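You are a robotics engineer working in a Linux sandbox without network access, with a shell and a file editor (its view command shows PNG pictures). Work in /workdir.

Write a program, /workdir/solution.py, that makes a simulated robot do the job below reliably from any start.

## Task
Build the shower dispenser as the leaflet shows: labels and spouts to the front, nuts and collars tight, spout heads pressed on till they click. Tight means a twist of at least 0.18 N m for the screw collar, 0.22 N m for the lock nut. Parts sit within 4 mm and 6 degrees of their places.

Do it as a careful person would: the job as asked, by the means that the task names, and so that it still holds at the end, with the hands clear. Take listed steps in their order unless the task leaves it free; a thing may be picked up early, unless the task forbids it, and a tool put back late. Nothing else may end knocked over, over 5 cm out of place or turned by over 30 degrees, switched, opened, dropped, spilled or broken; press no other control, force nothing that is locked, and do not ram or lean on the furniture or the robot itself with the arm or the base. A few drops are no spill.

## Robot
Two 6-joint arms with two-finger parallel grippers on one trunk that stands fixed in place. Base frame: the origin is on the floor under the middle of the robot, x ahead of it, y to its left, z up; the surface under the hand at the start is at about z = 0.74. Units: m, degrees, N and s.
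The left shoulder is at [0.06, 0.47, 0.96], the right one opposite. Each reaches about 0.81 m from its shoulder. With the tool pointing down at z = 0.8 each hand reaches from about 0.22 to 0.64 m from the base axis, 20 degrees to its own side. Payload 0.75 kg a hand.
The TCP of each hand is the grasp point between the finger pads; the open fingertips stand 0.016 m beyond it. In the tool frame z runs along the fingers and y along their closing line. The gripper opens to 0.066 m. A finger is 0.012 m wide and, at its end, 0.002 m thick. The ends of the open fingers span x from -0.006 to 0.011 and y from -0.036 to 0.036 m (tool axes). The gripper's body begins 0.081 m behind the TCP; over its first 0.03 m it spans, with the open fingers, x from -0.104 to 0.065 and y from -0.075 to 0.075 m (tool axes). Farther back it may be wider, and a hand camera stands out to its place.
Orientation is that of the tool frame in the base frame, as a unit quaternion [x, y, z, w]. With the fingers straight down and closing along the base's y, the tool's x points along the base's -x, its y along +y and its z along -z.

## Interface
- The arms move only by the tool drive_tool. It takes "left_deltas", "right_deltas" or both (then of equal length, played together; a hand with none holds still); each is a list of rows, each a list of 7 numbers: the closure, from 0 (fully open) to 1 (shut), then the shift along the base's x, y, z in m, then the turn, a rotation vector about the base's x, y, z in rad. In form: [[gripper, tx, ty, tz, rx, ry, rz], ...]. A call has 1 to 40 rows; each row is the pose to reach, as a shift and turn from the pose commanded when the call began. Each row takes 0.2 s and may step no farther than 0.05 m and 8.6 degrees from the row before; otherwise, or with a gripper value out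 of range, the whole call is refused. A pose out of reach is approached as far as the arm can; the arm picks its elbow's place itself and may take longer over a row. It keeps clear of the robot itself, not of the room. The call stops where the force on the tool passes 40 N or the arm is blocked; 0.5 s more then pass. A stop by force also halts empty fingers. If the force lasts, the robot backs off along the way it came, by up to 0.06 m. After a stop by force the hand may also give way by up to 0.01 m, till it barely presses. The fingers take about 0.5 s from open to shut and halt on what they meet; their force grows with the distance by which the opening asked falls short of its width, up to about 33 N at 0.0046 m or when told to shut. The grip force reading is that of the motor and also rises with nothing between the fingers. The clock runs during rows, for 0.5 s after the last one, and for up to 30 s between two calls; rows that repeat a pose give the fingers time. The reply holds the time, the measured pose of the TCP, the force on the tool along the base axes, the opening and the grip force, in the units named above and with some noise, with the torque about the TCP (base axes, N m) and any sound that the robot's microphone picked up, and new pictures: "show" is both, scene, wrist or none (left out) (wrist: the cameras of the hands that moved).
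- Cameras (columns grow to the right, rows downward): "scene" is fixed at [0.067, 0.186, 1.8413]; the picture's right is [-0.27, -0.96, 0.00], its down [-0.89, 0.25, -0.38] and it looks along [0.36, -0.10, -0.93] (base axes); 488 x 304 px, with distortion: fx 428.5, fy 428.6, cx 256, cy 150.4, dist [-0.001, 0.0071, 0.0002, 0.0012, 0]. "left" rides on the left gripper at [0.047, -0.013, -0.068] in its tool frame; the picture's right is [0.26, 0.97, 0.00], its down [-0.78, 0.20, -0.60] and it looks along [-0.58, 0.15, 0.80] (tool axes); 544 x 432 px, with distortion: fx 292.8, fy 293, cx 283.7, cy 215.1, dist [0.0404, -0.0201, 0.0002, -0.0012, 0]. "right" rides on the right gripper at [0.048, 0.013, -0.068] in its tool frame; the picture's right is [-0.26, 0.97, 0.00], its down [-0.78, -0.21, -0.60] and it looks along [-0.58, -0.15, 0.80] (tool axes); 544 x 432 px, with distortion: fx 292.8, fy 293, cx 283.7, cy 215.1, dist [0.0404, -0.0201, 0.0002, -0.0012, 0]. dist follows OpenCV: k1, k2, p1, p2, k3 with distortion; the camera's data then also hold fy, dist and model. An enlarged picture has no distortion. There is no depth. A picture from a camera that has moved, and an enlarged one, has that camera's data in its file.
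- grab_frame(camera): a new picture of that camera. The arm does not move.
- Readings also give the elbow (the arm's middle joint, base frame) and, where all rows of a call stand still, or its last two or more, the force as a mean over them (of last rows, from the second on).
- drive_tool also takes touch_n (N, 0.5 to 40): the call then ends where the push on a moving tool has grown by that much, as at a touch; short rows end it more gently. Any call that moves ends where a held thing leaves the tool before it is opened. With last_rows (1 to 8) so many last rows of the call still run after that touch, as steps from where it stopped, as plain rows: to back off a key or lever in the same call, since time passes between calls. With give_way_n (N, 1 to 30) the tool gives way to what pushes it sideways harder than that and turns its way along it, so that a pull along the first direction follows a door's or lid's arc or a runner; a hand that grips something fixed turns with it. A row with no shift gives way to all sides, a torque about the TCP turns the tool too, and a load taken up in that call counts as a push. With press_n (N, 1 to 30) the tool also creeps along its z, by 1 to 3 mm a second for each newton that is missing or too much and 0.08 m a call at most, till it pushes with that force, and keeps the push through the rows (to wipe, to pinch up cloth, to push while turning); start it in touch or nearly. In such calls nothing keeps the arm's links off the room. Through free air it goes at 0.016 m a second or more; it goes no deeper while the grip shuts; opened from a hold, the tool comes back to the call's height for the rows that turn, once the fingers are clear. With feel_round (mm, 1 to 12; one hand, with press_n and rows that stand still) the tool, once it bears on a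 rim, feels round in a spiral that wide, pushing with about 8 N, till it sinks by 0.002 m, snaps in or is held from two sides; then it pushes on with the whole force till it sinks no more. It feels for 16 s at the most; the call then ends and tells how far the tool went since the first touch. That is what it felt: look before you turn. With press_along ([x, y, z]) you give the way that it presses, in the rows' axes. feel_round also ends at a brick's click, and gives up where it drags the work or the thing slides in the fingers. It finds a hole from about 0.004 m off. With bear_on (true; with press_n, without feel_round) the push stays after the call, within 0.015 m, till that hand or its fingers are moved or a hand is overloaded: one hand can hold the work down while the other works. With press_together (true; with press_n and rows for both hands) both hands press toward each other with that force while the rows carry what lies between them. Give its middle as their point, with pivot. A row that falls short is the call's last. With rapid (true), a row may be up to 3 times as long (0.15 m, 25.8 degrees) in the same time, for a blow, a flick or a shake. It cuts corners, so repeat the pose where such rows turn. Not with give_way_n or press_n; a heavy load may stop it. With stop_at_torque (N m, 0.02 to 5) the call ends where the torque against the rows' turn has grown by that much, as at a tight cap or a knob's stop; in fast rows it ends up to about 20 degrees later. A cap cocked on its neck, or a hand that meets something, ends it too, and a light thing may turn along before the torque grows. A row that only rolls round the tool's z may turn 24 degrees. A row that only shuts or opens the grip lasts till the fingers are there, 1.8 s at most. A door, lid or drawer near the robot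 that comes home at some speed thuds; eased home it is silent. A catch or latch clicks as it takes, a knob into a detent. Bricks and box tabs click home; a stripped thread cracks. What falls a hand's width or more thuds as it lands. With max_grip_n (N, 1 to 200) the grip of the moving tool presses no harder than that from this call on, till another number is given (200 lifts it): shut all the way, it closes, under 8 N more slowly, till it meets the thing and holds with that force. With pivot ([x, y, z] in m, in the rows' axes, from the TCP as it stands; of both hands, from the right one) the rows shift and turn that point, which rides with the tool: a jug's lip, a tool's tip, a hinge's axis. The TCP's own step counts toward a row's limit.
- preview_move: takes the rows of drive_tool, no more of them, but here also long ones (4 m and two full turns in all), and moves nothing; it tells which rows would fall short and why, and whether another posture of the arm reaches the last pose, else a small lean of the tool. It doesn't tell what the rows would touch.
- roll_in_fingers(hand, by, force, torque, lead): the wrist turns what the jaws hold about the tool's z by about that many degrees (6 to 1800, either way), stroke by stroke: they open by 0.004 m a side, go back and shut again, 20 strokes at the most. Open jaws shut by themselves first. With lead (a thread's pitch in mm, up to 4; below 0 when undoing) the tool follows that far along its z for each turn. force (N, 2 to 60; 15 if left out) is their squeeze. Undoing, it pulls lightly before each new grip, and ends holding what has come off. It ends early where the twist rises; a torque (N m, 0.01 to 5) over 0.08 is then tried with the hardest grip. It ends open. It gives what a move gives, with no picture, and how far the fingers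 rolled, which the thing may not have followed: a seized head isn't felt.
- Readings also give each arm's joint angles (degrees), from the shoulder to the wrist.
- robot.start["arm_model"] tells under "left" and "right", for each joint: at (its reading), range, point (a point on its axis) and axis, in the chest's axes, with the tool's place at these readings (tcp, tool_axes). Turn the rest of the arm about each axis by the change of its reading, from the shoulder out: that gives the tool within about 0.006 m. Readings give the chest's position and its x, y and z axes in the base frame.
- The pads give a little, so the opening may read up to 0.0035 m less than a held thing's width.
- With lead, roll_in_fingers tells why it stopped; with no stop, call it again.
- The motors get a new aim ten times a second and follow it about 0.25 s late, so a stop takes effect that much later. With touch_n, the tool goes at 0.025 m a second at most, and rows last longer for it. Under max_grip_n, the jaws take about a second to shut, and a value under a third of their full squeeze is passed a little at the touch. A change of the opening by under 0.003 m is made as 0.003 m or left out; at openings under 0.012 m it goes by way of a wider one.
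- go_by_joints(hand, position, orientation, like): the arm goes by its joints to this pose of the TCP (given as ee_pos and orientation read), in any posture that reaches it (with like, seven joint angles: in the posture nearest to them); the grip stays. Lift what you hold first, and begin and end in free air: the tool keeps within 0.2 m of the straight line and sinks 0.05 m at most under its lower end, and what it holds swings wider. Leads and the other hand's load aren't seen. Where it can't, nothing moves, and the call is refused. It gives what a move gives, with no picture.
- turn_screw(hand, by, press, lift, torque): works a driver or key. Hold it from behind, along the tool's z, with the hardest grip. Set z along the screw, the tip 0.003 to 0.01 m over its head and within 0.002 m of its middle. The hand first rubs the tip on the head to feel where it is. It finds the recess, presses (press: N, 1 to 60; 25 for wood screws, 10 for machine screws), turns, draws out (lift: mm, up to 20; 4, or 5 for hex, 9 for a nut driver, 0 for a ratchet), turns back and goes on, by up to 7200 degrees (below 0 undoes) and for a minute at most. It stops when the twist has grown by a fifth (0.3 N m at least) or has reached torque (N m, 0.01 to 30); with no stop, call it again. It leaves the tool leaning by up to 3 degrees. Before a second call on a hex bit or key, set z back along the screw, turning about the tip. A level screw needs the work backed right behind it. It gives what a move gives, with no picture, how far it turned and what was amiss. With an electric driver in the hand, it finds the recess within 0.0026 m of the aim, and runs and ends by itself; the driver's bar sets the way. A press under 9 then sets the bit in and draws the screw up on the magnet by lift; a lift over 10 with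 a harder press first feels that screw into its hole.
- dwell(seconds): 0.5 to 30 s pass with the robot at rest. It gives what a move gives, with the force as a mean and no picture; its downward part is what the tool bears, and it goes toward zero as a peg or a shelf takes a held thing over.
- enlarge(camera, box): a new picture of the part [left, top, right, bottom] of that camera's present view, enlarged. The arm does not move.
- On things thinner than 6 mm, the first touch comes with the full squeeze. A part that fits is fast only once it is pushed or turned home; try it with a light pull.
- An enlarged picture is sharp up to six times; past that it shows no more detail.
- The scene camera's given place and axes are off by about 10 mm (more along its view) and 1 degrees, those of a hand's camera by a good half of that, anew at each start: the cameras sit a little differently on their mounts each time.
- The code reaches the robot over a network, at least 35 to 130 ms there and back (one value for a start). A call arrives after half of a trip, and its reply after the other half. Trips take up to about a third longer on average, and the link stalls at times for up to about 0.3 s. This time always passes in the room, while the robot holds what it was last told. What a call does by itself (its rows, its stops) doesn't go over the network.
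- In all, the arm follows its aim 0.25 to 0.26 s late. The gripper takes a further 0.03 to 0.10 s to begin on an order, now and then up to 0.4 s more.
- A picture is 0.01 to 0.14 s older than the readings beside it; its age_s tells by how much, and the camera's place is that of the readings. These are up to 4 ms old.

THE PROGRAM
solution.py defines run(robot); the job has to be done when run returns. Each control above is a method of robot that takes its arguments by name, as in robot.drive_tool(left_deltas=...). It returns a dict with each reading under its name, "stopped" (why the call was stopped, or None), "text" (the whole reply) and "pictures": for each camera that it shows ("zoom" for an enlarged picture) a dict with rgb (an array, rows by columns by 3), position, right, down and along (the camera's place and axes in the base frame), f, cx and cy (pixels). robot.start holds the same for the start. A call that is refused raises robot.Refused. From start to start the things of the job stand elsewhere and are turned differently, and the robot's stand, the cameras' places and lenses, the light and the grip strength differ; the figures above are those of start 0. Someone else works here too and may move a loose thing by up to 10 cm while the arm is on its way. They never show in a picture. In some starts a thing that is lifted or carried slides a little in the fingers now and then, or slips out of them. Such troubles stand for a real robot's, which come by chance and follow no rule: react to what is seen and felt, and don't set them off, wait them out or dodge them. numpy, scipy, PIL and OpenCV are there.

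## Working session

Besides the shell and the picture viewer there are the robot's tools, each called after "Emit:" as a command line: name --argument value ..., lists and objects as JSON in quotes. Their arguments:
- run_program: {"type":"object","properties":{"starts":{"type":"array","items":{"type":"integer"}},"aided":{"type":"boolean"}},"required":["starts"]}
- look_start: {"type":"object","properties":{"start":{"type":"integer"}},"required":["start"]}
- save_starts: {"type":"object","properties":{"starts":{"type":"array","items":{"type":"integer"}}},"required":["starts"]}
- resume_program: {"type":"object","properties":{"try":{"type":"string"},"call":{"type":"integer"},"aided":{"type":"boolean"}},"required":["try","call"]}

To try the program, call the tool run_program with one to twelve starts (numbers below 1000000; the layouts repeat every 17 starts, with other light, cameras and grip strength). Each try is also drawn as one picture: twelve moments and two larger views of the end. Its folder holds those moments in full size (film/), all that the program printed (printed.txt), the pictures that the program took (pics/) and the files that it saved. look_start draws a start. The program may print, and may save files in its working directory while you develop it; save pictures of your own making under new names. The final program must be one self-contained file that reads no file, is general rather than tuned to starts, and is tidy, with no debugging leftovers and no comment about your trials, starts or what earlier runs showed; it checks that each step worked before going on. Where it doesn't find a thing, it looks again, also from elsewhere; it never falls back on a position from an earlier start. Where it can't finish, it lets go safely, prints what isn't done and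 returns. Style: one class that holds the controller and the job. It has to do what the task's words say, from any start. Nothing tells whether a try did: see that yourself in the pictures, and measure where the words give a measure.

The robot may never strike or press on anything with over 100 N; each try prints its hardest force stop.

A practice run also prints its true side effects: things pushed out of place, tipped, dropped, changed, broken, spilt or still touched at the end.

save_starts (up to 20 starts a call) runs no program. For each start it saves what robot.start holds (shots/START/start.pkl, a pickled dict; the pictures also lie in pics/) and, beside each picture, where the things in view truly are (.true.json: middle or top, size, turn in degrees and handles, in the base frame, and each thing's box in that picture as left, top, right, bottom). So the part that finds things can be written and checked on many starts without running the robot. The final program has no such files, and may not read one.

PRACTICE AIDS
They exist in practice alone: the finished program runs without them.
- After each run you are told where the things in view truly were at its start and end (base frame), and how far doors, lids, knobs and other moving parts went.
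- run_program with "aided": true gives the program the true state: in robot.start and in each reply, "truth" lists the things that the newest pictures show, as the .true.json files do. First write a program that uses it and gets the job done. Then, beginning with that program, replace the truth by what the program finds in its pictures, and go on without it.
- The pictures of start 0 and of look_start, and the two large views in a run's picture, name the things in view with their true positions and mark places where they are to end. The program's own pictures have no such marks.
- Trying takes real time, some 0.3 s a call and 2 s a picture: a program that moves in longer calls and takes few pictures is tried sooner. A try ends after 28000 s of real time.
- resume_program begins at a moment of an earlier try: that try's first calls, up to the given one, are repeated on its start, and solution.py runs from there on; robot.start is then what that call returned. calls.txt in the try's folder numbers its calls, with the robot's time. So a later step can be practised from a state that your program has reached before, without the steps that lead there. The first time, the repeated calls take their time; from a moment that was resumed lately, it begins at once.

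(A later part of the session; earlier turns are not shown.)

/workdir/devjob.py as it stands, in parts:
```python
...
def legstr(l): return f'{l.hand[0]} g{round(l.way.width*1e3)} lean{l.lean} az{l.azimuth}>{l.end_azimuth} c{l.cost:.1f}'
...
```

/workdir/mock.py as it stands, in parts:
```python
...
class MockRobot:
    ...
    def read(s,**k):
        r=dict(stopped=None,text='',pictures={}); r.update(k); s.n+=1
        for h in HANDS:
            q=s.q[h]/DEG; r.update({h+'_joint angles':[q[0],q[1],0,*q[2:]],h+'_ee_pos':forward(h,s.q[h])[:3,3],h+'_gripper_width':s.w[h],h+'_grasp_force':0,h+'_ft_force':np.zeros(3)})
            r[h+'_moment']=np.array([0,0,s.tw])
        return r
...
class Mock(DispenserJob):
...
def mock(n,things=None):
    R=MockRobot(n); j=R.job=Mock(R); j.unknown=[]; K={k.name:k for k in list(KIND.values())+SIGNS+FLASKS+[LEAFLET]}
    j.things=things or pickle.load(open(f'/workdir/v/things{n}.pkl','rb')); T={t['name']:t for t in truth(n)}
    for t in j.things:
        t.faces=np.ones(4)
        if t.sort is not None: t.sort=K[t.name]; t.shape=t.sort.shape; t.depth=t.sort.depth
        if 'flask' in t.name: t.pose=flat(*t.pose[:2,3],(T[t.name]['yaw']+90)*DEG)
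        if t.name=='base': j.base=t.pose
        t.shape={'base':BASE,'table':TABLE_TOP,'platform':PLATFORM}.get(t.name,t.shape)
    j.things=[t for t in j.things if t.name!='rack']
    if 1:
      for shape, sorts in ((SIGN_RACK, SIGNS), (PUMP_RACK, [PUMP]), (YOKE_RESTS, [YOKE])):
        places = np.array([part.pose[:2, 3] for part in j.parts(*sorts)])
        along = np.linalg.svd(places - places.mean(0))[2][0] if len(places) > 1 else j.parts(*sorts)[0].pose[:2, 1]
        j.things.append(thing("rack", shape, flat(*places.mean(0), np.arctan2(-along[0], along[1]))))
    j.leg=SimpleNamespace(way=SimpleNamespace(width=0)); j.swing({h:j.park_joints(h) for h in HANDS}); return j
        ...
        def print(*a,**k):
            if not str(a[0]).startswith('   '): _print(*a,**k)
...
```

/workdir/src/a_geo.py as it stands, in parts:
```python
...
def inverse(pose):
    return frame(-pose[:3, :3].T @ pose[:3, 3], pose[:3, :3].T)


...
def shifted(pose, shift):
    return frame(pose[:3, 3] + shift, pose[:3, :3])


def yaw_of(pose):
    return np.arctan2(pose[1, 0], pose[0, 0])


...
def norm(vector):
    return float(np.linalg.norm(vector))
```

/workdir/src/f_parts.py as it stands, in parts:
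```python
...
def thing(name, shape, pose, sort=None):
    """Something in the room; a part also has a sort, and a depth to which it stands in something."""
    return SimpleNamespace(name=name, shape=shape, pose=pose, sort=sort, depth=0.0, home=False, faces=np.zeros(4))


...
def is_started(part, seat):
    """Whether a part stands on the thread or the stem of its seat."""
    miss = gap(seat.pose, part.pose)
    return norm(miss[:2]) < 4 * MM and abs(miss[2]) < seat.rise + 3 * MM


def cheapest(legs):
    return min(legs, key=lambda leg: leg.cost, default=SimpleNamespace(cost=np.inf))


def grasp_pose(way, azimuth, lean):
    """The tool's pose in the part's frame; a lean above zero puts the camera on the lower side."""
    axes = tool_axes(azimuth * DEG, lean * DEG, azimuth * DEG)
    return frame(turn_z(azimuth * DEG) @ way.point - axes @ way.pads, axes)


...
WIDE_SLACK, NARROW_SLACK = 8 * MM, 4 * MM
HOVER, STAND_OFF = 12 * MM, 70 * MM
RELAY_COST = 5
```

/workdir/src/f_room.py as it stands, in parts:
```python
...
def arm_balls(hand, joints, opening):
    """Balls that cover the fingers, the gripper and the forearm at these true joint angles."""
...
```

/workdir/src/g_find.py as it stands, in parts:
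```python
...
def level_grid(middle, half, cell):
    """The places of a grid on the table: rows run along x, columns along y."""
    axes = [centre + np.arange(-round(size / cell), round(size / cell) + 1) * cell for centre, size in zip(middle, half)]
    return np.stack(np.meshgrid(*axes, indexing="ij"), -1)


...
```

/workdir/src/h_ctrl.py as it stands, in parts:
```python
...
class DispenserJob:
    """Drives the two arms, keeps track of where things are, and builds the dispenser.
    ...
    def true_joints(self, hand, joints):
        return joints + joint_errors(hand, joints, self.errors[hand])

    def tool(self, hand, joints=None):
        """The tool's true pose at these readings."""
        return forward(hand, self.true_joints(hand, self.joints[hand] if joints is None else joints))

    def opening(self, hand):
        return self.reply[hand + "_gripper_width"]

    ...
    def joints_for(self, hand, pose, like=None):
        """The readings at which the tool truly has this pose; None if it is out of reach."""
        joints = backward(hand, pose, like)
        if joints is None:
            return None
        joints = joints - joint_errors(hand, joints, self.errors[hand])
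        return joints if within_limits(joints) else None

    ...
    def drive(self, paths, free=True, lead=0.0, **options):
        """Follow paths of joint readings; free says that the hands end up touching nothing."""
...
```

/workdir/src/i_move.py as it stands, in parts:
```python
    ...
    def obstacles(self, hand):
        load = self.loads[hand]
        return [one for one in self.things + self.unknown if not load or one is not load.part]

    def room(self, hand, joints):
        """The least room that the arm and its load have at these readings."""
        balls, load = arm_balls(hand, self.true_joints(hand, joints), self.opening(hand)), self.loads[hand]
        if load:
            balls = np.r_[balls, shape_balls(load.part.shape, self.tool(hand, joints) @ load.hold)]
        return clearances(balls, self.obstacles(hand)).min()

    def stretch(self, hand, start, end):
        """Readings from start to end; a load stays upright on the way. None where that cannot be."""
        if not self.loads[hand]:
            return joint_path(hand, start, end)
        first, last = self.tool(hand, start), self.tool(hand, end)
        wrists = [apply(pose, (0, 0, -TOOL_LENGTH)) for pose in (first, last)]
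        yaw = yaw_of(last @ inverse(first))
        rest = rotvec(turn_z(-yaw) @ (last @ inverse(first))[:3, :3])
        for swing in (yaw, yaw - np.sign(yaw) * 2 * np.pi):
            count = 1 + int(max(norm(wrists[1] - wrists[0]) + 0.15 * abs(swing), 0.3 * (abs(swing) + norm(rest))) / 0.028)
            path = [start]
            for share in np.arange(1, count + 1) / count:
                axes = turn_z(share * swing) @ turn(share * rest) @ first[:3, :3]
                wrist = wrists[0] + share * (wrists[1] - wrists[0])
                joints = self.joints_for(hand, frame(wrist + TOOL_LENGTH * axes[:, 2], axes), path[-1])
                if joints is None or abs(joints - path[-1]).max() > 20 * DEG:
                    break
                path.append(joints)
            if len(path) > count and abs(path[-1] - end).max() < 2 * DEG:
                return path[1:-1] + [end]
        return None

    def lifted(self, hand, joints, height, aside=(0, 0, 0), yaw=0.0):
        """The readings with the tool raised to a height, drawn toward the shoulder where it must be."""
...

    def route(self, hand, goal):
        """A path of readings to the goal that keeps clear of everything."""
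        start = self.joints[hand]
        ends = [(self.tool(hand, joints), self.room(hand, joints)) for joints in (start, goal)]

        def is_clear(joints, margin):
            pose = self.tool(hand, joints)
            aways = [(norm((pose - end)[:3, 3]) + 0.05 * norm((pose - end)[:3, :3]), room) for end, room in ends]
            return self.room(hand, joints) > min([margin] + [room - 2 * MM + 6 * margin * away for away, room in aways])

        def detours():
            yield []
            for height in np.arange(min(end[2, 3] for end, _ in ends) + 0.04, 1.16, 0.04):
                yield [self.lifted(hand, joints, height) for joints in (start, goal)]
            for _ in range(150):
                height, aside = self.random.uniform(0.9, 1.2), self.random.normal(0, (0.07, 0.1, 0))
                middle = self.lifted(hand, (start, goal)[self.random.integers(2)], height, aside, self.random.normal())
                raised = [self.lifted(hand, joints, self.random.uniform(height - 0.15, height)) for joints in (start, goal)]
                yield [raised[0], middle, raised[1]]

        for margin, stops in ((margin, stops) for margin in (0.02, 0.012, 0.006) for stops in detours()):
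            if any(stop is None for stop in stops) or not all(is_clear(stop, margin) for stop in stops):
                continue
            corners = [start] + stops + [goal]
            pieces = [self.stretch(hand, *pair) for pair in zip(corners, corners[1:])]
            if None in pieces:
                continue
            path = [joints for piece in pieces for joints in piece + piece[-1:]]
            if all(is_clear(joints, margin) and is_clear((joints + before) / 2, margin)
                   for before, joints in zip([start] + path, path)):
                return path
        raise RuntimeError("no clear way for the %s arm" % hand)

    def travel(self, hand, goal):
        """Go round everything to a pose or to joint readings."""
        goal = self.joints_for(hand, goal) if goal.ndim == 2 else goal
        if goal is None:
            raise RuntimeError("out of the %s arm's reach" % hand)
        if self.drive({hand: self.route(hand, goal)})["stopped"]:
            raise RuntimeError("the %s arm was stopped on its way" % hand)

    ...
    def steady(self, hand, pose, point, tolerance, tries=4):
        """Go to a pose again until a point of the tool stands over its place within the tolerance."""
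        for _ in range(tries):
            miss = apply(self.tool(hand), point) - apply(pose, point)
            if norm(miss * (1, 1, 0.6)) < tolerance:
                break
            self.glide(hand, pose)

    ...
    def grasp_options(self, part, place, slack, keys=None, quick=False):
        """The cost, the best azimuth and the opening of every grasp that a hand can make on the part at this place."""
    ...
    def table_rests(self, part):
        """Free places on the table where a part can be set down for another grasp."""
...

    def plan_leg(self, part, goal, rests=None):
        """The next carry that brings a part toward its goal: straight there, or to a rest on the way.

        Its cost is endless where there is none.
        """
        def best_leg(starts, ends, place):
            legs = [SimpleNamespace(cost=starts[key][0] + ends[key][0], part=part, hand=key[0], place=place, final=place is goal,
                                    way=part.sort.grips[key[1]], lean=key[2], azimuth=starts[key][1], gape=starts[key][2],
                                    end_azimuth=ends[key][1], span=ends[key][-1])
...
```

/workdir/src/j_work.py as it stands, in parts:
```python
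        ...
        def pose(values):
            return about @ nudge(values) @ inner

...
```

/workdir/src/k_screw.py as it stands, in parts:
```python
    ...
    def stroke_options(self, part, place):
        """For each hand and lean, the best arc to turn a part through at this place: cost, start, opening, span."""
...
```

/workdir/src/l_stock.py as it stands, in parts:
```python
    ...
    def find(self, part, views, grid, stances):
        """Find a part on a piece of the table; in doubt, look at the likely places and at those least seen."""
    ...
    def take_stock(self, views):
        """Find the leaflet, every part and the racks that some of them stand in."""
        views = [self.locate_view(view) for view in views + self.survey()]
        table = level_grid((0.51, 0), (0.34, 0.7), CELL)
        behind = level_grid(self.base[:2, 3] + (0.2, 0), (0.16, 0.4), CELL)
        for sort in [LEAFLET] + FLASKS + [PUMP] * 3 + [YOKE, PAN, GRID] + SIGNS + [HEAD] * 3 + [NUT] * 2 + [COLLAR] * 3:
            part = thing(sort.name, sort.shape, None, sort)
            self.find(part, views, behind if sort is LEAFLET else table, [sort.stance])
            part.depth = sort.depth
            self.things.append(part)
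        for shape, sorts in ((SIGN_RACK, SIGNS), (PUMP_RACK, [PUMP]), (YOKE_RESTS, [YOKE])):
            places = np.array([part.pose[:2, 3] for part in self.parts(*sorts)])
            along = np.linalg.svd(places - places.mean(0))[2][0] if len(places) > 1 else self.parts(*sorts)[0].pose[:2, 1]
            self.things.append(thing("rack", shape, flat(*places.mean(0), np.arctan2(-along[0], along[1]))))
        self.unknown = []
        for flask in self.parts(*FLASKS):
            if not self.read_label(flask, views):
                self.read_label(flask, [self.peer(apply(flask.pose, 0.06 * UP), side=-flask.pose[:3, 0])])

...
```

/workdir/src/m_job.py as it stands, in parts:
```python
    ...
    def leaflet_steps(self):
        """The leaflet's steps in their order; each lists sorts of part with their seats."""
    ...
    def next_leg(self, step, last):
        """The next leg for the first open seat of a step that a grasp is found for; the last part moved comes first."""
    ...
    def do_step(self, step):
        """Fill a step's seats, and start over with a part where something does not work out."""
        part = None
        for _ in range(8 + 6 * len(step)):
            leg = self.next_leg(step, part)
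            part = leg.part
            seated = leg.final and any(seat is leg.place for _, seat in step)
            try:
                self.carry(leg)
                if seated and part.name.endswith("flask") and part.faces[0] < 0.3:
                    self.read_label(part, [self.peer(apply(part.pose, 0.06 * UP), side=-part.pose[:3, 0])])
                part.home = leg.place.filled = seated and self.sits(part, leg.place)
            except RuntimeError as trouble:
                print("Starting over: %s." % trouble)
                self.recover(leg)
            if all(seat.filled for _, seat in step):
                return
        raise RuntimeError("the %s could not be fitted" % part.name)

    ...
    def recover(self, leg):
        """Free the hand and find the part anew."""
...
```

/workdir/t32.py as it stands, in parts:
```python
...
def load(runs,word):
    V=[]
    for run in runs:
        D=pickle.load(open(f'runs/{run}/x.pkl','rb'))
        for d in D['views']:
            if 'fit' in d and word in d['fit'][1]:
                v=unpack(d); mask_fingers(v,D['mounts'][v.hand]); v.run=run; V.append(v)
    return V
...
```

```bash
cd /workdir && cat > ed.py <<'E'
def sub(p,a,b,n=1):
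    s=open(p).read(); assert s.count(a)>=1,(p,a); assert n==0 or s.count(a)==n,(p,a,s.count(a)); open(p,'w').write(s.replace(a,b))
def cut(p,a,b,new):
    s=open(p).read(); i=s.index(a); k=len(s) if b is None else s.index(b,i); open(p,'w').write(s[:i]+new+s[k:])
E
python - <<'E'
from ed import *
p='src/i_move.py'
sub(p,'''        balls, load = arm_balls(hand, self.true_joints(hand, joints), self.opening(hand)), self.loads[hand]
''','''        load = self.loads[hand]
        balls = arm_balls(hand, self.true_joints(hand, joints), load.width if load else self.opening(hand))
''')
sub(p,'''    def route(self, hand, goal):
        """A path of readings to the goal that keeps clear of everything."""
        start = self.joints[hand]
''','''    def route(self, hand, start, goal, margins=(0.02, 0.012, 0.006), tries=150):
        """A path of readings that keeps clear of everything, by the first margin that it can; None if there is none."""
''')
sub(p,'for _ in range(150):\n                height, aside','for _ in range(tries):\n                height, aside')
sub(p,'for margin in (0.02, 0.012, 0.006) for stops','for margin in margins for stops')
sub(p,'''        raise RuntimeError("no clear way for the %s arm" % hand)

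    def travel''','''        return None

    def travel''')
sub(p,'''        if goal is None:
            raise RuntimeError("out of the %s arm's reach" % hand)
        if self.drive({hand: self.route(hand, goal)})["stopped"]:
''','''        path = None if goal is None else self.route(hand, self.joints[hand], goal)
        if path is None:
            raise RuntimeError("no clear way for the %s arm" % hand)
        if self.drive({hand: path})["stopped"]:
''')
cut(p,'    def plan_leg',None,'''    def has_way(self, leg):
        """Whether the part can be carried as the leg plans it."""
        hand, way = leg.hand, leg.way
        ends = [shifted(place.pose @ grasp_pose(way, azimuth, leg.lean), (place.depth + HOVER) * UP)
                for place, azimuth in ((leg.part, leg.azimuth), (leg.place, leg.end_azimuth))]
        ends = [self.joints_for(hand, pose) for pose in ends]
        self.loads[hand] = SimpleNamespace(part=leg.part, width=way.width, hold=inverse(grasp_pose(way, leg.azimuth, leg.lean)))
        path = all(end is not None for end in ends) and self.route(hand, *ends, (0.012,), 15)
        self.loads[hand] = None
        return bool(path)

    def plan_leg(self, part, goal, rests=None):
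        """The next carry that brings a part toward its goal: straight there, or to a rest on the way.

        Its cost is endless where there is none.
        """
        def legs_between(starts, ends, place):
            return [SimpleNamespace(cost=starts[key][0] + ends[key][0] + part.failures.count((key[0], key[2])),
                                    part=part, hand=key[0], way=part.sort.grips[key[1]], lean=key[2],
                                    azimuth=starts[key][1], gape=starts[key][2], place=place, final=place is goal,
                                    end_azimuth=ends[key][1], span=ends[key][-1])
                    for key in starts if key in ends]

        def relays(rest, quick):
            options = self.grasp_options(part, rest, WIDE_SLACK, starts.keys() | ends.keys(), quick)
            onward = min(cheapest(legs_between(options, ends, goal)).cost, 40 + 50 * norm((rest.pose - goal.pose)[:2, 3]))
            legs = legs_between(starts, options, rest)
            for leg in legs:
                leg.cost += RELAY_COST + onward
            return legs

        def first_with_way(legs):
            return next(filter(self.has_way, sorted(legs, key=lambda leg: leg.cost)[:10]), cheapest([]))

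        screwed = part.sort.thread and goal.rise
        ends = self.stroke_options(part, goal) if screwed else self.grasp_options(part, goal, NARROW_SLACK)
        if screwed and is_started(part, goal):
            return cheapest(legs_between(ends, ends, goal))
        starts = self.grasp_options(part, part, WIDE_SLACK)
        for key, (cost, *rest) in self.grasp_options(part, part, NARROW_SLACK).items():
            starts.setdefault(key, (cost + 2, *rest))
        direct = first_with_way(legs_between(starts, ends, goal))
        if not starts or not ends or direct.cost < RELAY_COST + 2:
            return direct
        rests = sorted(self.table_rests(part) if rests is None else rests, key=lambda rest: cheapest(relays(rest, True)).cost)
        return cheapest([direct, first_with_way([leg for rest in rests[:12] for leg in relays(rest, False)])])
''')
sub('src/f_parts.py','depth=0.0, home=False, faces=np.zeros(4))','depth=0.0, home=False, faces=np.zeros(4),\n                           failures=[])')
sub('src/m_job.py','''                self.recover(leg)
            if all''','''                self.recover(leg)
            part.failures += [(leg.hand, leg.lean)] * (seated and not part.home)
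            if all''')
sub('src/m_job.py','''            part.failures += [(leg.hand, leg.lean)] * (seated and not part.home)
''','')
sub('src/m_job.py','''                self.recover(leg)
''','''                part.failures.append((leg.hand, leg.lean))
                self.recover(leg)
''')
sub('mock.py',"t.faces=np.ones(4)","t.faces=np.ones(4); t.failures=[]")
E
(timeout 550 python mock.py "[29,26]" > v/m1.txt 2>&1 &) ; timeout 550 python mock.py "[20,33]"; sleep 5; cat v/m1.txt
```

```text
start 20
pan l g2 lean0 az90>90 c8.1 | pan l g2 lean0 az90>270 c8.1 | pan l g2 lean0 az90>270 c8.1 | pan l g2 lean0 az270>270 c8.1 | pan l g2 lean0 az270>90 c8.0 | pan l g2 lean0 az90>270 c8.1 | pan l g2 lean0 az90>90 c8.1 | pan l g2 lean0 az270>90 c8.0 | pan l g2 lean0 az270>270 c8.0 | pan l g2 lean0 az270>270 c8.0 | pan l g2 lean0 az90>270 c8.0 | pan l g2 lean0 az90>90 c8.0 | pan l g2 lean0 az270>90 c8.1 | pan l g2 lean0 az90>90 c8.0 | Traceback (most recent call last):
  File "/workdir/mock.py", line 60, in <module>
    for st in j.leaflet_steps(): j.do_step(st)
                                 ~~~~~~~~~^^^^
  File "SRC", line 1825, in do_step
    raise RuntimeError("the %s could not be fitted" % part.name)
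RuntimeError: the drip pan could not be fitted


 cpu 181 sim 382 calls 274 pics 84

start 33
pan l g2 lean-12 az270>90 c0.9 | grid l g4 lean-12 az270>90 c1.4 | sign l g5 lean-40 az270>90 c3.8 | sign l g5 lean20 az90>270 c2.0 | sign l g5 lean10 az270>270 c1.3 | flask l g26 lean40 az300>300 c3.2 | flask l g26 lean20 az120>120 c8.0 | flask l g26 lean-25 az150>150 c2.0 | flask l g26 lean20 az150>150 c7.6 | flask l g26 lean-12 az165>165 c1.5 | yoke r g48 lean20 az90>90 c1.9 | nut r g27 lean0 az60>210 c9.0 s0.0434 | nut l g27 lean20 az180>30 c3.5 s150 | nut r g27 lean10 az255>150 c2.8 s150 | insert r g14 lean40 az60>45 c2.6 | insert r g14 lean30 az60>45 c1.8 | insert r g14 lean20 az30>45 c1.3 | collar r g34 lean-25 az120>210 c9.9 s0.05 | collar l g34 lean20 az90>15 c3.6 s120 | collar r g34 lean30 az75>105 c4.4 s120 | collar r g34 lean30 az0>120 c5.0 s150 | head r g27 lean-40 az195>195 c2.7 | head r g27 lean-25 az195>195 c1.5 | head r g27 lean10 az30>30 c1.2 | 
 cpu 120 sim 1100 calls 621 pics 123

start 29
pan l g2 lean-12 az90>90 c0.8 | grid l g4 lean-12 az270>90 c1.4 | sign l g5 lean-40 az90>90 c3.9 | sign l g5 lean20 az270>270 c2.0 | sign l g5 lean0 az270>90 c1.7 | flask l g26 lean40 az330>330 c3.4 | flask l g26 lean-25 az165>165 c2.1 | flask l g26 lean-12 az165>165 c1.6 | yoke l g48 lean30 az270>270 c3.1 | nut l g27 lean40 az300>30 c6.7 s150 | nut r g27 lean20 az315>90 c3.9 s105 | insert r g14 lean60 az45>60 c7.0 | insert r g14 lean50 az60>30 c3.7 | insert r g14 lean30 az45>45 c2.4 | collar r g34 lean-12 az45>315 c9.4 s0.05 | collar l g34 lean20 az195>15 c3.8 s105 | collar r g34 lean-12 az120>15 c11.2 s0.05 | collar l g34 lean30 az210>360 c5.5 s75 | collar r g34 lean30 az30>75 c6.7 s75 | head r g27 lean0 az30>30 c6.7 | head l g27 lean20 az0>0 c1.3 | head r g27 lean50 az15>15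 c5.4 | head r g27 lean-40 az180>180 c3.2 | 
 cpu 111 sim 980 calls 598 pics 118

start 26
pan l g2 lean-12 az270>90 c0.9 | grid l g4 lean-12 az270>90 c1.5 | sign l g5 lean-40 az270>90 c4.5 | sign l g5 lean20 az90>270 c2.4 | sign l g5 lean10 az90>270 c1.4 | flask l g26 lean0 az150>150 c8.7 | flask l g26 lean-40 az120>120 c3.1 | flask l g26 lean60 az0>0 c6.1 | flask l g26 lean20 az345>345 c1.8 | yoke l g48 lean40 az270>270 c3.5 | nut l g27 lean30 az300>45 c4.4 s150 | nut r g27 lean20 az165>105 c3.4 s135 | insert r g14 lean60 az60>30 c6.0 | insert r g14 lean40 az345>45 c3.2 | insert r g14 lean30 az60>45 c1.9 | collar l g34 lean30 az300>30 c5.0 s135 | collar r g34 lean-12 az165>15 c12.0 s0.05 | collar l g34 lean30 az300>345 c6.3 s60 | Traceback (most recent call last):
  File "/workdir/mock.py", line 60, in <module>
    for st in j.leaflet_steps(): j.do_step(st)
                                 ~~~~~~~~~^^^^
  File "SRC", line 1811, in do_step
    leg = self.next_leg(step, part)
  File "SRC", line 1804, in next_leg
    raise RuntimeError("no grasp is found")
RuntimeError: no grasp is found


 cpu 126 sim 825 calls 481 pics 93
```

```bash
cd /workdir && cat > t34.py <<'E'
exec(open('/workdir/mock.py').read().split("if __name__")[0])
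j=mock(20)
print([(t.name,f3(t.pose[:3,3],1e3)) for t in j.things if t.name in('base','drip pan','locking yoke','rack','pump insert')])
R0=DispenserJob.route
def route(s,h,start,goal,*a):
    r=R0(s,h,start,goal,*a)
    if r is None:
        print('\n',h,f3(start/DEG),f3(goal/DEG),s.room(h,start),s.room(h,goal),f3(s.tool(h,start)[:3,3]),f3(s.tool(h,goal)[:3,3]),yaw_of(s.tool(h,goal)@inverse(s.tool(h,start)))/DEG)
        for H in np.arange(.88,1.16,.08):
            a,b=s.lifted(h,start,H),s.lifted(h,goal,H)
            if a is None or b is None: print(H,a,b); continue
            P=[s.stretch(h,*p) for p in ((start,a),(a,b),(b,goal))]
            print(round(H,2),f3(a/DEG),f3(b/DEG),[None if p is None else round(min(s.room(h,q) for q in p)*1e3) for p in P])
    return r
DispenserJob.route=route
print(legstr(j.next_leg(j.leaflet_steps()[0],None)))
E
python t34.py | head -40
```

```text
[('base', array([538.36, -66.74, 740.  ])), ('pump insert', array([ 606.9 , -320.2 ,  748.26])), ('pump insert', array([ 611.05, -380.35,  748.31])), ('pump insert', array([356.15, 201.97, 747.93])), ('locking yoke', array([ 331.5 , -104.25,  751.53])), ('drip pan', array([408.64, 250.17, 739.55])), ('rack', array([476.3 , 252.29, 740.  ])), ('rack', array([ 524.7 , -166.19,  740.  ])), ('rack', array([ 331.5 , -104.25,  740.  ]))]

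 left [  19.77   26.27  121.24   55.63   34.78 -117.63] [ 49.14  60.37  47.97  24.87  50.75 -52.97] 0.011324108549643254 -0.0026597264976428447 [0.39 0.25 0.78] [ 0.44 -0.06  0.79] 0.1855949135233764
0.88 [ 19.77  10.95 118.43  39.97  47.13 -97.11] [ 49.14  53.76  43.2   21.81  61.21 -47.53] [17, -2, -3]
0.96 [ 19.77   2.79 111.59  33.23  59.22 -85.96] [ 49.14  54.42  26.59  19.6   76.14 -41.5 ] [17, 25, -3]
1.04 [ 19.77  -1.57 100.9   29.66  72.09 -77.35] [ 48.83  46.66  25.81  19.23  84.3  -38.91] [18, 25, -3]
1.12 [ 19.77  -2.02  86.09  28.19  85.46 -69.85] [ 48.22  35.11  30.94  19.37  90.55 -37.32] [18, 25, -3]

 left [ 14.19  29.5  123.21  71.32  41.16  42.49] [ 46.78  56.44  61.07  43.48  39.59 108.3 ] 0.011997148715739425 -0.0026597264976428864 [0.39 0.26 0.77] [ 0.44 -0.06  0.78] 0.18559491352336016
0.88 [ 14.19  12.07 121.83  54.65  49.85  66.05] [ 46.78  47.53  59.06  36.16  47.99 118.39] [18, -2, -3]
0.96 [ 14.19   2.75 115.91  46.28  59.61  80.44] [ 46.78  43.57  50.9   31.09  58.11 126.79] [18, 25, -3]
1.04 [ 14.19  -2.71 106.12  41.36  70.66  92.06] [ 46.78  45.74  31.51  27.26  73.18 135.97] [18, 25, -3]
1.12 [ 14.19  -4.23  92.44  38.99  82.29 102.12] [ 46.17  37.98  29.86  26.61  81.83 139.8 ] [18, 25, -3]

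 left [ 21.45  25.74 120.38  46.28  33.01  72.23] [ 49.84  62.5   42.56  18.93  56.75 132.15] 0.011997148715739314 -0.0026597264976427754 [0.39 0.26 0.77] [ 0.44 -0.06  0.79] 0.18559491352335813
0.88 [ 21.45  10.56 117.05  32.28  47.5   90.36] [ 49.84  56.78  35.81  16.94  68.62 136.47] [18, -2, -3]
0.96 [ 21.45   2.85 109.84  26.89  60.5   99.45] [ 49.76  54.23  25.42  15.97  81.06 140.18] [18, 25, -3]
1.04 [ 21.45  -1.08  98.77  24.17  74.06 106.45] [ 49.39  41.41  34.03  15.95  85.19 141.  ] [18, 25, -3]
1.12 [ 21.45  -1.09  83.45  23.2   88.11 112.66] [ 48.97  36.23  27.2   16.15  96.85 143.93] [18, 25, -3]

 left [  14.95   28.92  123.03   71.04   41.07 -136.24] [ 47.1   56.75  59.6   42.43  40.23 -70.14] 0.011997148715739425 -0.002659726497642914 [0.39 0.25 0.78] [ 0.44 -0.06  0.79] 0.18559491352336036
0.88 [  14.95   12.23  121.57   54.84   49.46 -113.44] [ 47.1   48.36  57.48  35.63  48.42 -60.68] [17, -2, -3]
0.96 [ 14.95   2.95 115.66  46.35  59.17 -98.99] [ 47.1   44.57  49.04  30.67  58.67 -52.38] [18, 25, -3]
1.04 [ 14.95  -2.5  105.87  41.33  70.2  -87.33] [ 47.1   47.68  27.85  26.88  74.57 -42.92] [18, 25, -3]
1.12 [ 14.95  -4.01  92.2   38.88  81.84 -77.27] [ 46.5   39.99  26.14  26.34  83.23 -39.15] [18, 25, -3]

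 left [  10.58   33.05  123.59   80.57   49.78 -149.31] [ 45.19  55.82  67.12  65.71  36.16 -93.16] 0.011997148715739425 -0.002659726497642914 [0.39 0.26 0.78] [ 0.44 -0.06  0.79] 0.18559491352337174
0.88 [  10.58   15.01  123.88   67.24   54.77 -127.71] [ 45.19  46.01  66.97  54.84  41.13 -79.28] [17, -2, -3]
0.96 [  10.58    4.46  119.18   58.77   61.75 -111.72] [ 45.19  40.4   61.44  46.12  48.26 -67.05] [18, 25, -3]
1.04 [ 10.58  -2.29 110.52  53.08  70.43 -97.77] [ 45.19  38.57  49.34  39.08  58.55 -55.32] [18, 25, -3]
1.12 [ 10.58  -5.06  98.07  49.91  79.94 -85.46] [ 45.01  40.61  30.05  34.45  72.53 -44.16] [18, 25, -3]
l g2 lean0 az90>90 c8.1
```

```bash
cd /workdir && python - <<'E'
from ed import *
sub('src/l_stock.py','''            self.find(part, views, behind if sort is LEAFLET else table, [sort.stance])
''','''            beside = [level_grid(one.pose[:2, 3], (0.15, 0.15), CELL) for one in self.things if one.depth == sort.depth > 0]
            self.find(part, views, behind if sort is LEAFLET else beside[0] if beside else table, [sort.stance])
''')
E
cat > mon.sh <<'E'
#!/bin/bash
while true; do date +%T; free -m | sed -n 2p; ps -eo pcpu,rss,etimes,cmd --sort=-rss | head -13 | cut -c1-110; sleep 120; done
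E
chmod +x mon.sh; nohup ./mon.sh > v/mon.txt 2>&1 &
python -c "exec(open('/workdir/devjob.py').read())"
```

```text
(no output)
```

Emit:
run_program --starts '[100,101,102,103,104,105,106,107]'

```text
start 100: the program ran to its end; ended at 1395 s after 631 calls; force stops 0; side effects: none; picture: runs/032_start100/film.png
truly, at the start (base frame, m): shampoo flask middle [0.558, 0.26, 0.805], turned -148.0 degrees; shampoo sign middle [0.481, 0.266, 0.761], turned -79.0 degrees; pump insert middle [0.532, -0.218, 0.824], turned -85.0 degrees; conditioner flask middle [0.672, 0.347, 0.805], turned -173.0 degrees; conditioner sign middle [0.454, 0.403, 0.761], turned -79.0 degrees; pump insert middle [0.537, -0.278, 0.824], turned -85.0 degrees; body wash flask middle [0.574, 0.385, 0.805], turned 146.0 degrees; body wash sign middle [0.468, 0.334, 0.761], turned -79.0 degrees; pump insert middle [0.541, -0.338, 0.824], turned -85.0 degrees; locking yoke middle [0.274, 0.031, 0.754], turned -85.0 degrees; drip pan middle [0.381, 0.386, 0.749], turned -97.0 degrees; drip grid middle [0.28, 0.371, 0.754], turned -86.0 degrees; screw collar middle [0.432, -0.146, 0.749], turned -136.0 degrees; spout head middle [0.297, -0.166, 0.751], turned -90.0 degrees; screw collar middle [0.436, -0.217, 0.749], turned -60.0 degrees; spout head middle [0.335, -0.288, 0.751], turned -70.0 degrees
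truly, at the end (base frame, m): shampoo flask middle [0.488, 0.103, 0.811], turned -90.0 degrees; shampoo sign middle [0.445, 0.102, 0.779], turned -90.0 degrees; pump insert middle [0.532, -0.218, 0.824], turned -85.0 degrees; pump insert middle [0.537, -0.278, 0.824], turned -85.0 degrees; body wash flask middle [0.488, -0.043, 0.811], turned -90.0 degrees; pump insert middle [0.541, -0.338, 0.824], turned -85.0 degrees; locking yoke middle [0.489, 0.029, 0.854], turned -90.0 degrees; drip pan middle [0.407, 0.029, 0.755], turned 90.0 degrees; drip grid middle [0.408, 0.029, 0.764], turned 90.0 degrees; screw collar middle [0.432, -0.146, 0.749], turned -136.0 degrees; spout head middle [0.297, -0.166, 0.751], turned -90.0 degrees; screw collar middle [0.436, -0.217, 0.749], turned -60.0 degrees; spout head middle [0.335, -0.288, 0.751], turned -70.0 degrees; screw collar middle [0.461, -0.304, 0.749], turned 161.0 degrees; spout head middle [0.452, -0.389, 0.751], turned -78.0 degrees; lock nut middle [0.488, 0.162, 0.864], turned 103.0 degrees

start 101: the program ran to its end; ended at 487 s after 224 calls; force stops 0; side effects: dp wash sign is still touched; picture: runs/032_start101/film.png
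truly, at the start (base frame, m): shampoo flask middle [0.68, 0.305, 0.805], turned 100.0 degrees; shampoo sign middle [0.437, 0.227, 0.761], turned -100.0 degrees; pump insert middle [0.536, -0.291, 0.824], turned -55.0 degrees; conditioner flask middle [0.598, 0.164, 0.805], turned 96.0 degrees; conditioner sign middle [0.461, 0.365, 0.761], turned -100.0 degrees; pump insert middle [0.57, -0.34, 0.824], turned -55.0 degrees; body wash flask middle [0.529, 0.418, 0.805], turned -67.0 degrees; body wash sign middle [0.449, 0.296, 0.761], turned -100.0 degrees; pump insert middle [0.605, -0.39, 0.824], turned -55.0 degrees; locking yoke middle [0.296, -0.037, 0.754], turned -100.0 degrees; drip pan middle [0.36, 0.246, 0.749], turned -85.0 degrees; drip grid middle [0.288, 0.26, 0.754], turned -91.0 degrees; screw collar middle [0.461, -0.2, 0.749], turned -118.0 degrees; spout head middle [0.354, -0.238, 0.751], turned -67.0 degrees; screw collar middle [0.45, -0.289, 0.749], turned -88.0 degrees; spout head middle [0.339, -0.315, 0.751], turned 63.0 degrees
truly, at the end (base frame, m): shampoo flask middle [0.68, 0.305, 0.805], turned 100.0 degrees; pump insert middle [0.536, -0.291, 0.824], turned -55.0 degrees; conditioner flask middle [0.598, 0.164, 0.805], turned 96.0 degrees; conditioner sign middle [0.463, 0.366, 0.761], turned -100.0 degrees; pump insert middle [0.57, -0.34, 0.824], turned -55.0 degrees; body wash flask middle [0.529, 0.418, 0.805], turned -67.0 degrees; body wash sign middle [0.449, 0.295, 0.768], turned -100.0 degrees; pump insert middle [0.605, -0.39, 0.824], turned -55.0 degrees; locking yoke middle [0.296, -0.037, 0.754], turned -100.0 degrees; drip pan middle [0.408, -0.021, 0.755], turned 90.0 degrees; drip grid middle [0.409, -0.021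, 0.764], turned 90.0 degrees; screw collar middle [0.461, -0.2, 0.749], turned -118.0 degrees; spout head middle [0.354, -0.238, 0.751], turned -67.0 degrees; screw collar middle [0.45, -0.289, 0.749], turned -88.0 degrees; spout head middle [0.339, -0.315, 0.751], turned 63.0 degrees; screw collar middle [0.441, -0.374, 0.749], turned -26.0 degrees

start 102: the program ran to its end; ended at 1541 s after 647 calls; force stops 0; side effects: none; picture: runs/032_start102/film.png
truly, at the start (base frame, m): shampoo flask middle [0.588, 0.272, 0.805], turned -104.0 degrees; shampoo sign middle [0.489, 0.234, 0.761], turned -92.0 degrees; pump insert middle [0.506, -0.152, 0.824], turned -86.0 degrees; conditioner flask middle [0.513, 0.137, 0.805], turned -35.0 degrees; conditioner sign middle [0.495, 0.374, 0.761], turned -92.0 degrees; pump insert middle [0.51, -0.212, 0.824], turned -86.0 degrees; body wash flask middle [0.433, 0.513, 0.805], turned -67.0 degrees; body wash sign middle [0.492, 0.304, 0.761], turned -92.0 degrees; pump insert middle [0.514, -0.271, 0.824], turned -86.0 degrees; locking yoke middle [0.251, 0.011, 0.754], turned -93.0 degrees; drip pan middle [0.34, 0.317, 0.749], turned -92.0 degrees; drip grid middle [0.226, 0.327, 0.754], turned -77.0 degrees; screw collar middle [0.391, -0.139, 0.749], turned -87.0 degrees; spout head middle [0.311, -0.209, 0.751], turned -127.0 degrees; screw collar middle [0.4, -0.295, 0.749], turned -59.0 degrees; spout head middle [0.278, -0.281, 0.751], turned -98.0 degrees
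truly, at the end (base frame, m): shampoo flask middle [0.438, 0.102, 0.811], turned -90.0 degrees; shampoo sign middle [0.397, 0.101, 0.779], turned 90.0 degrees; pump insert middle [0.506, -0.152, 0.824], turned -86.0 degrees; conditioner flask middle [0.438, 0.03, 0.811], turned -90.0 degrees; conditioner sign middle [0.396, 0.03, 0.779], turned -90.0 degrees; pump insert middle [0.51, -0.212, 0.824], turned -86.0 degrees; body wash flask middle [0.438, -0.042, 0.811], turned -90.0 degrees; body wash sign middle [0.396, -0.042, 0.779], turned -90.0 degrees; pump insert middle [0.514, -0.271, 0.824], turned -86.0 degrees; locking yoke middle [0.437, 0.031, 0.854], turned -90.0 degrees; drip pan middle [0.358, 0.031, 0.755], turned 90.0 degrees; drip grid middle [0.358, 0.03, 0.764], turned 91.0 degrees; screw collar middle [0.391, -0.139, 0.749], turned -87.0 degrees; spout head middle [0.311, -0.209, 0.751], turned -127.0 degrees; screw collar middle [0.4, -0.295, 0.749], turned -59.0 degrees; spout head middle [0.278, -0.281, 0.751], turned -98.0 degrees

start 103: the program ran to its end; ended at 495 s after 271 calls; force stops 0; side effects: none; picture: runs/032_start103/film.png
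truly, at the start (base frame, m): shampoo flask middle [0.362, 0.068, 0.805], turned 87.0 degrees; shampoo sign middle [0.443, 0.12, 0.761], turned -90.0 degrees; pump insert middle [0.561, -0.366, 0.824], turned -85.0 degrees; conditioner flask middle [0.548, 0.096, 0.805], turned -109.0 degrees; conditioner sign middle [0.443, 0.26, 0.761], turned -90.0 degrees; pump insert middle [0.567, -0.426, 0.824], turned -85.0 degrees; body wash flask middle [0.564, -0.112, 0.805], turned 71.0 degrees; body wash sign middle [0.443, 0.19, 0.761], turned -90.0 degrees; pump insert middle [0.572, -0.486, 0.824], turned -85.0 degrees; locking yoke middle [0.292, -0.118, 0.754], turned -88.0 degrees; drip pan middle [0.353, 0.324, 0.749], turned -99.0 degrees; drip grid middle [0.269, 0.229, 0.754], turned -98.0 degrees; screw collar middle [0.581, -0.264, 0.749], turned -66.0 degrees; spout head middle [0.333, -0.342, 0.751], turned -108.0 degrees; screw collar middle [0.437, -0.363, 0.749], turned 94.0 degrees; spout head middle [0.326, -0.427, 0.751], turned 61.0 degrees
truly, at the end (base frame, m): shampoo flask middle [0.362, 0.068, 0.805], turned 87.0 degrees; shampoo sign middle [0.443, 0.12, 0.761], turned -90.0 degrees; conditioner flask middle [0.548, 0.096, 0.805], turned -109.0 degrees; pump insert middle [0.567, -0.426, 0.824], turned -85.0 degrees; body wash flask middle [0.564, -0.112, 0.805], turned 71.0 degrees; body wash sign middle [0.443, 0.19, 0.761], turned -90.0 degrees; pump insert middle [0.572, -0.486, 0.824], turned -85.0 degrees; locking yoke middle [0.292, -0.118, 0.754], turned -88.0 degrees; drip pan middle [0.407, -0.121, 0.755], turned 90.0 degrees; drip grid middle [0.404, -0.12, 0.764], turned -90.0 degrees; screw collar middle [0.581, -0.264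, 0.749], turned -66.0 degrees; spout head middle [0.333, -0.342, 0.751], turned -108.0 degrees; screw collar middle [0.437, -0.363, 0.749], turned 94.0 degrees; spout head middle [0.326, -0.427, 0.751], turned 61.0 degrees; screw collar middle [0.459, -0.474, 0.749], turned -56.0 degrees; spout head middle [0.388, -0.515, 0.751], turned -89.0 degrees

start 104: the program ran to its end; ended at 308 s after 154 calls; force stops 0; side effects: none; picture: runs/032_start104/film.png
truly, at the start (base frame, m): shampoo flask middle [0.511, 0.132, 0.805], turned 69.0 degrees; shampoo sign middle [0.368, 0.259, 0.761], turned -86.0 degrees; pump insert middle [0.484, -0.16, 0.824], turned -96.0 degrees; conditioner flask middle [0.49, 0.211, 0.805], turned 0.0 degrees; conditioner sign middle [0.359, 0.399, 0.761], turned -86.0 degrees; pump insert middle [0.478, -0.22, 0.824], turned -96.0 degrees; body wash flask middle [0.509, 0.508, 0.805], turned 140.0 degrees; body wash sign middle [0.363, 0.329, 0.761], turned -86.0 degrees; pump insert middle [0.472, -0.279, 0.824], turned -96.0 degrees; locking yoke middle [0.261, 0.012, 0.754], turned -85.0 degrees; drip pan middle [0.271, 0.281, 0.749], turned -93.0 degrees; drip grid middle [0.207, 0.352, 0.754], turned -91.0 degrees; screw collar middle [0.379, -0.209, 0.749], turned -97.0 degrees; spout head middle [0.365, -0.158, 0.751], turned -90.0 degrees; screw collar middle [0.389, -0.278, 0.749], turned -6.0 degrees; spout head middle [0.289, -0.188, 0.751], turned -92.0 degrees
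truly, at the end (base frame, m): shampoo flask middle [0.511, 0.132, 0.805], turned 69.0 degrees; shampoo sign middle [0.368, 0.259, 0.761], turned -86.0 degrees; pump insert middle [0.484, -0.16, 0.824], turned -96.0 degrees; conditioner flask middle [0.49, 0.211, 0.805], turned 0.0 degrees; conditioner sign middle [0.359, 0.399, 0.761], turned -86.0 degrees; pump insert middle [0.478, -0.22, 0.824], turned -96.0 degrees; body wash flask middle [0.509, 0.508, 0.805], turned 140.0 degrees; body wash sign middle [0.363, 0.329, 0.761], turned -86.0 degrees; locking yoke middle [0.261, 0.012, 0.754], turned -85.0 degrees; drip pan middle [0.358, 0.029, 0.755], turned 90.0 degrees; drip grid middle [0.207, 0.352, 0.754], turned -91.0 degrees; screw collar middle [0.379, -0.209, 0.749], turned -97.0 degrees; spout head middle [0.365, -0.158, 0.751], turned -90.0 degrees; screw collar middle [0.389, -0.278, 0.749], turned -6.0 degrees; spout head middle [0.289, -0.188, 0.751], turned -92.0 degrees; screw collar middle [0.443, -0.37, 0.749], turned 117.0 degrees

start 105: the program ran to its end; ended at 2163 s after 956 calls; force stops 1, the hardest at 40 N; side effects: dp pump0 is still touched; picture: runs/032_start105/film.png
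truly, at the start (base frame, m): shampoo flask middle [0.548, 0.217, 0.805], turned -81.0 degrees; shampoo sign middle [0.483, 0.18, 0.761], turned -86.0 degrees; pump insert middle [0.606, -0.324, 0.824], turned -86.0 degrees; conditioner flask middle [0.661, -0.129, 0.805], turned -84.0 degrees; conditioner sign middle [0.473, 0.319, 0.761], turned -86.0 degrees; pump insert middle [0.61, -0.384, 0.824], turned -86.0 degrees; body wash flask middle [0.637, 0.058, 0.805], turned 18.0 degrees; body wash sign middle [0.478, 0.249, 0.761], turned -86.0 degrees; pump insert middle [0.615, -0.444, 0.824], turned -86.0 degrees; locking yoke middle [0.331, -0.107, 0.754], turned -93.0 degrees; drip pan middle [0.407, 0.247, 0.749], turned -90.0 degrees; drip grid middle [0.334, 0.237, 0.754], turned -86.0 degrees; screw collar middle [0.597, -0.19, 0.749], turned -100.0 degrees; spout head middle [0.423, -0.308, 0.751], turned -94.0 degrees; screw collar middle [0.528, -0.319, 0.749], turned 123.0 degrees; spout head middle [0.473, -0.388, 0.751], turned -175.0 degrees
truly, at the end (base frame, m): shampoo flask middle [0.539, 0.003, 0.811], turned 90.0 degrees; pump insert middle [0.538, -0.068, 0.839], turned -3.0 degrees; conditioner flask middle [0.538, -0.07, 0.813], turned 90.0 degrees; body wash flask middle [0.538, -0.142, 0.811], turned -91.0 degrees; locking yoke middle [0.539, -0.069, 0.854], turned 90.0 degrees; screw collar middle [0.537, 0.003, 0.886], turned 77.0 degrees; lock nut middle [0.538, 0.062, 0.864], turned 104.0 degrees; yoke rest middle [0.331, -0.107, 0.746], turned -93.0 degrees; dispenser leaflet middle [0.817, -0.144, 0.873], turned -94.0 degrees; slotted block middle [0.478, 0.25, 0.747], turned -86.0 degrees; pump gantry middle [0.61,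 -0.385, 0.803], turned -86.0 degrees

start 106: the program ran to its end; ended at 512 s after 296 calls; force stops 0; side effects: none; picture: runs/032_start106/film.png
truly, at the start (base frame, m): shampoo flask middle [0.513, 0.26, 0.805], turned -91.0 degrees; shampoo sign middle [0.371, 0.35, 0.761], turned -92.0 degrees; pump insert middle [0.535, -0.146, 0.824], turned -90.0 degrees; conditioner flask middle [0.623, 0.495, 0.805], turned 82.0 degrees; conditioner sign middle [0.377, 0.49, 0.761], turned -92.0 degrees; pump insert middle [0.535, -0.206, 0.824], turned -90.0 degrees; body wash flask middle [0.477, 0.505, 0.805], turned 119.0 degrees; body wash sign middle [0.374, 0.42, 0.761], turned -92.0 degrees; pump insert middle [0.535, -0.266, 0.824], turned -90.0 degrees; locking yoke middle [0.236, 0.156, 0.754], turned -98.0 degrees; drip pan middle [0.313, 0.44, 0.749], turned -90.0 degrees; drip grid middle [0.245, 0.427, 0.754], turned -82.0 degrees; screw collar middle [0.455, -0.094, 0.749], turned -88.0 degrees; spout head middle [0.394, -0.039, 0.751], turned -92.0 degrees; screw collar middle [0.456, -0.187, 0.749], turned 6.0 degrees; spout head middle [0.222, -0.113, 0.751], turned -84.0 degrees
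truly, at the end (base frame, m): shampoo flask middle [0.438, 0.201, 0.811], turned -90.0 degrees; shampoo sign middle [0.396, 0.203, 0.779], turned -90.0 degrees; pump insert middle [0.535, -0.146, 0.824], turned -90.0 degrees; conditioner flask middle [0.438, 0.13, 0.811], turned -90.0 degrees; conditioner sign middle [0.397, 0.129, 0.779], turned -90.0 degrees; body wash flask middle [0.439, 0.057, 0.811], turned -90.0 degrees; body wash sign middle [0.397, 0.059, 0.779], turned -90.0 degrees; pump insert middle [0.535, -0.266, 0.824], turned -90.0 degrees; locking yoke middle [0.236, 0.156, 0.754], turned -98.0 degrees; drip pan middle [0.358, 0.129, 0.755], turned 90.0 degrees; drip grid middle [0.358, 0.129, 0.764], turned 90.0 degrees; spout head middle [0.394, -0.039, 0.751], turned -92.0 degrees; screw collar middle [0.456, -0.187, 0.749], turned 6.0 degrees; spout head middle [0.222, -0.113, 0.751], turned -84.0 degrees; screw collar middle [0.381, -0.138, 0.749], turned -83.0 degrees; spout head middle [0.352, -0.284, 0.751], turned 94.0 degrees

start 107: the program ran to its end; ended at 2399 s after 1060 calls; force stops 2, the hardest at 47 N; side effects: none; picture: runs/032_start107/film.png
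truly, at the start (base frame, m): shampoo flask middle [0.735, 0.363, 0.805], turned -177.0 degrees; shampoo sign middle [0.45, 0.185, 0.761], turned -82.0 degrees; pump insert middle [0.642, -0.287, 0.824], turned -109.0 degrees; conditioner flask middle [0.668, 0.256, 0.805], turned -14.0 degrees; conditioner sign middle [0.43, 0.324, 0.761], turned -82.0 degrees; pump insert middle [0.623, -0.343, 0.824], turned -109.0 degrees; body wash flask middle [0.558, 0.185, 0.805], turned 39.0 degrees; body wash sign middle [0.44, 0.254, 0.761], turned -82.0 degrees; pump insert middle [0.603, -0.4, 0.824], turned -109.0 degrees; locking yoke middle [0.32, 0.003, 0.754], turned -94.0 degrees; drip pan middle [0.329, 0.292, 0.749], turned -95.0 degrees; drip grid middle [0.244, 0.226, 0.754], turned -89.0 degrees; screw collar middle [0.483, -0.215, 0.749], turned -91.0 degrees; spout head middle [0.41, -0.196, 0.751], turned 110.0 degrees; screw collar middle [0.502, -0.278, 0.749], turned -101.0 degrees; spout head middle [0.396, -0.266, 0.751], turned 134.0 degrees
truly, at the end (base frame, m): shampoo flask middle [0.488, 0.052, 0.811], turned -90.0 degrees; shampoo sign middle [0.446, 0.052, 0.779], turned -90.0 degrees; conditioner sign middle [0.447, -0.021, 0.779], turned 90.0 degrees; body wash flask middle [0.488, -0.091, 0.811], turned -91.0 degrees; body wash sign middle [0.446, -0.091, 0.779], turned -90.0 degrees; locking yoke middle [0.488, -0.021, 0.854], turned -91.0 degrees; drip pan middle [0.409, -0.021, 0.755], turned 90.0 degrees; drip grid middle [0.407, -0.019, 0.764], turned 90.0 degrees; screw collar middle [0.488, 0.052, 0.873], turned -112.0 degrees; spout head middle [0.472, -0.021, 0.911], turned -88.0 degrees; spout head middle [0.471, 0.053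, 0.909], turned -92.0 degrees; lock nut middle [0.488, 0.112, 0.864], turned -114.0 degrees; slotted block middle [0.438, 0.254, 0.747], turned -81.0 degrees
```

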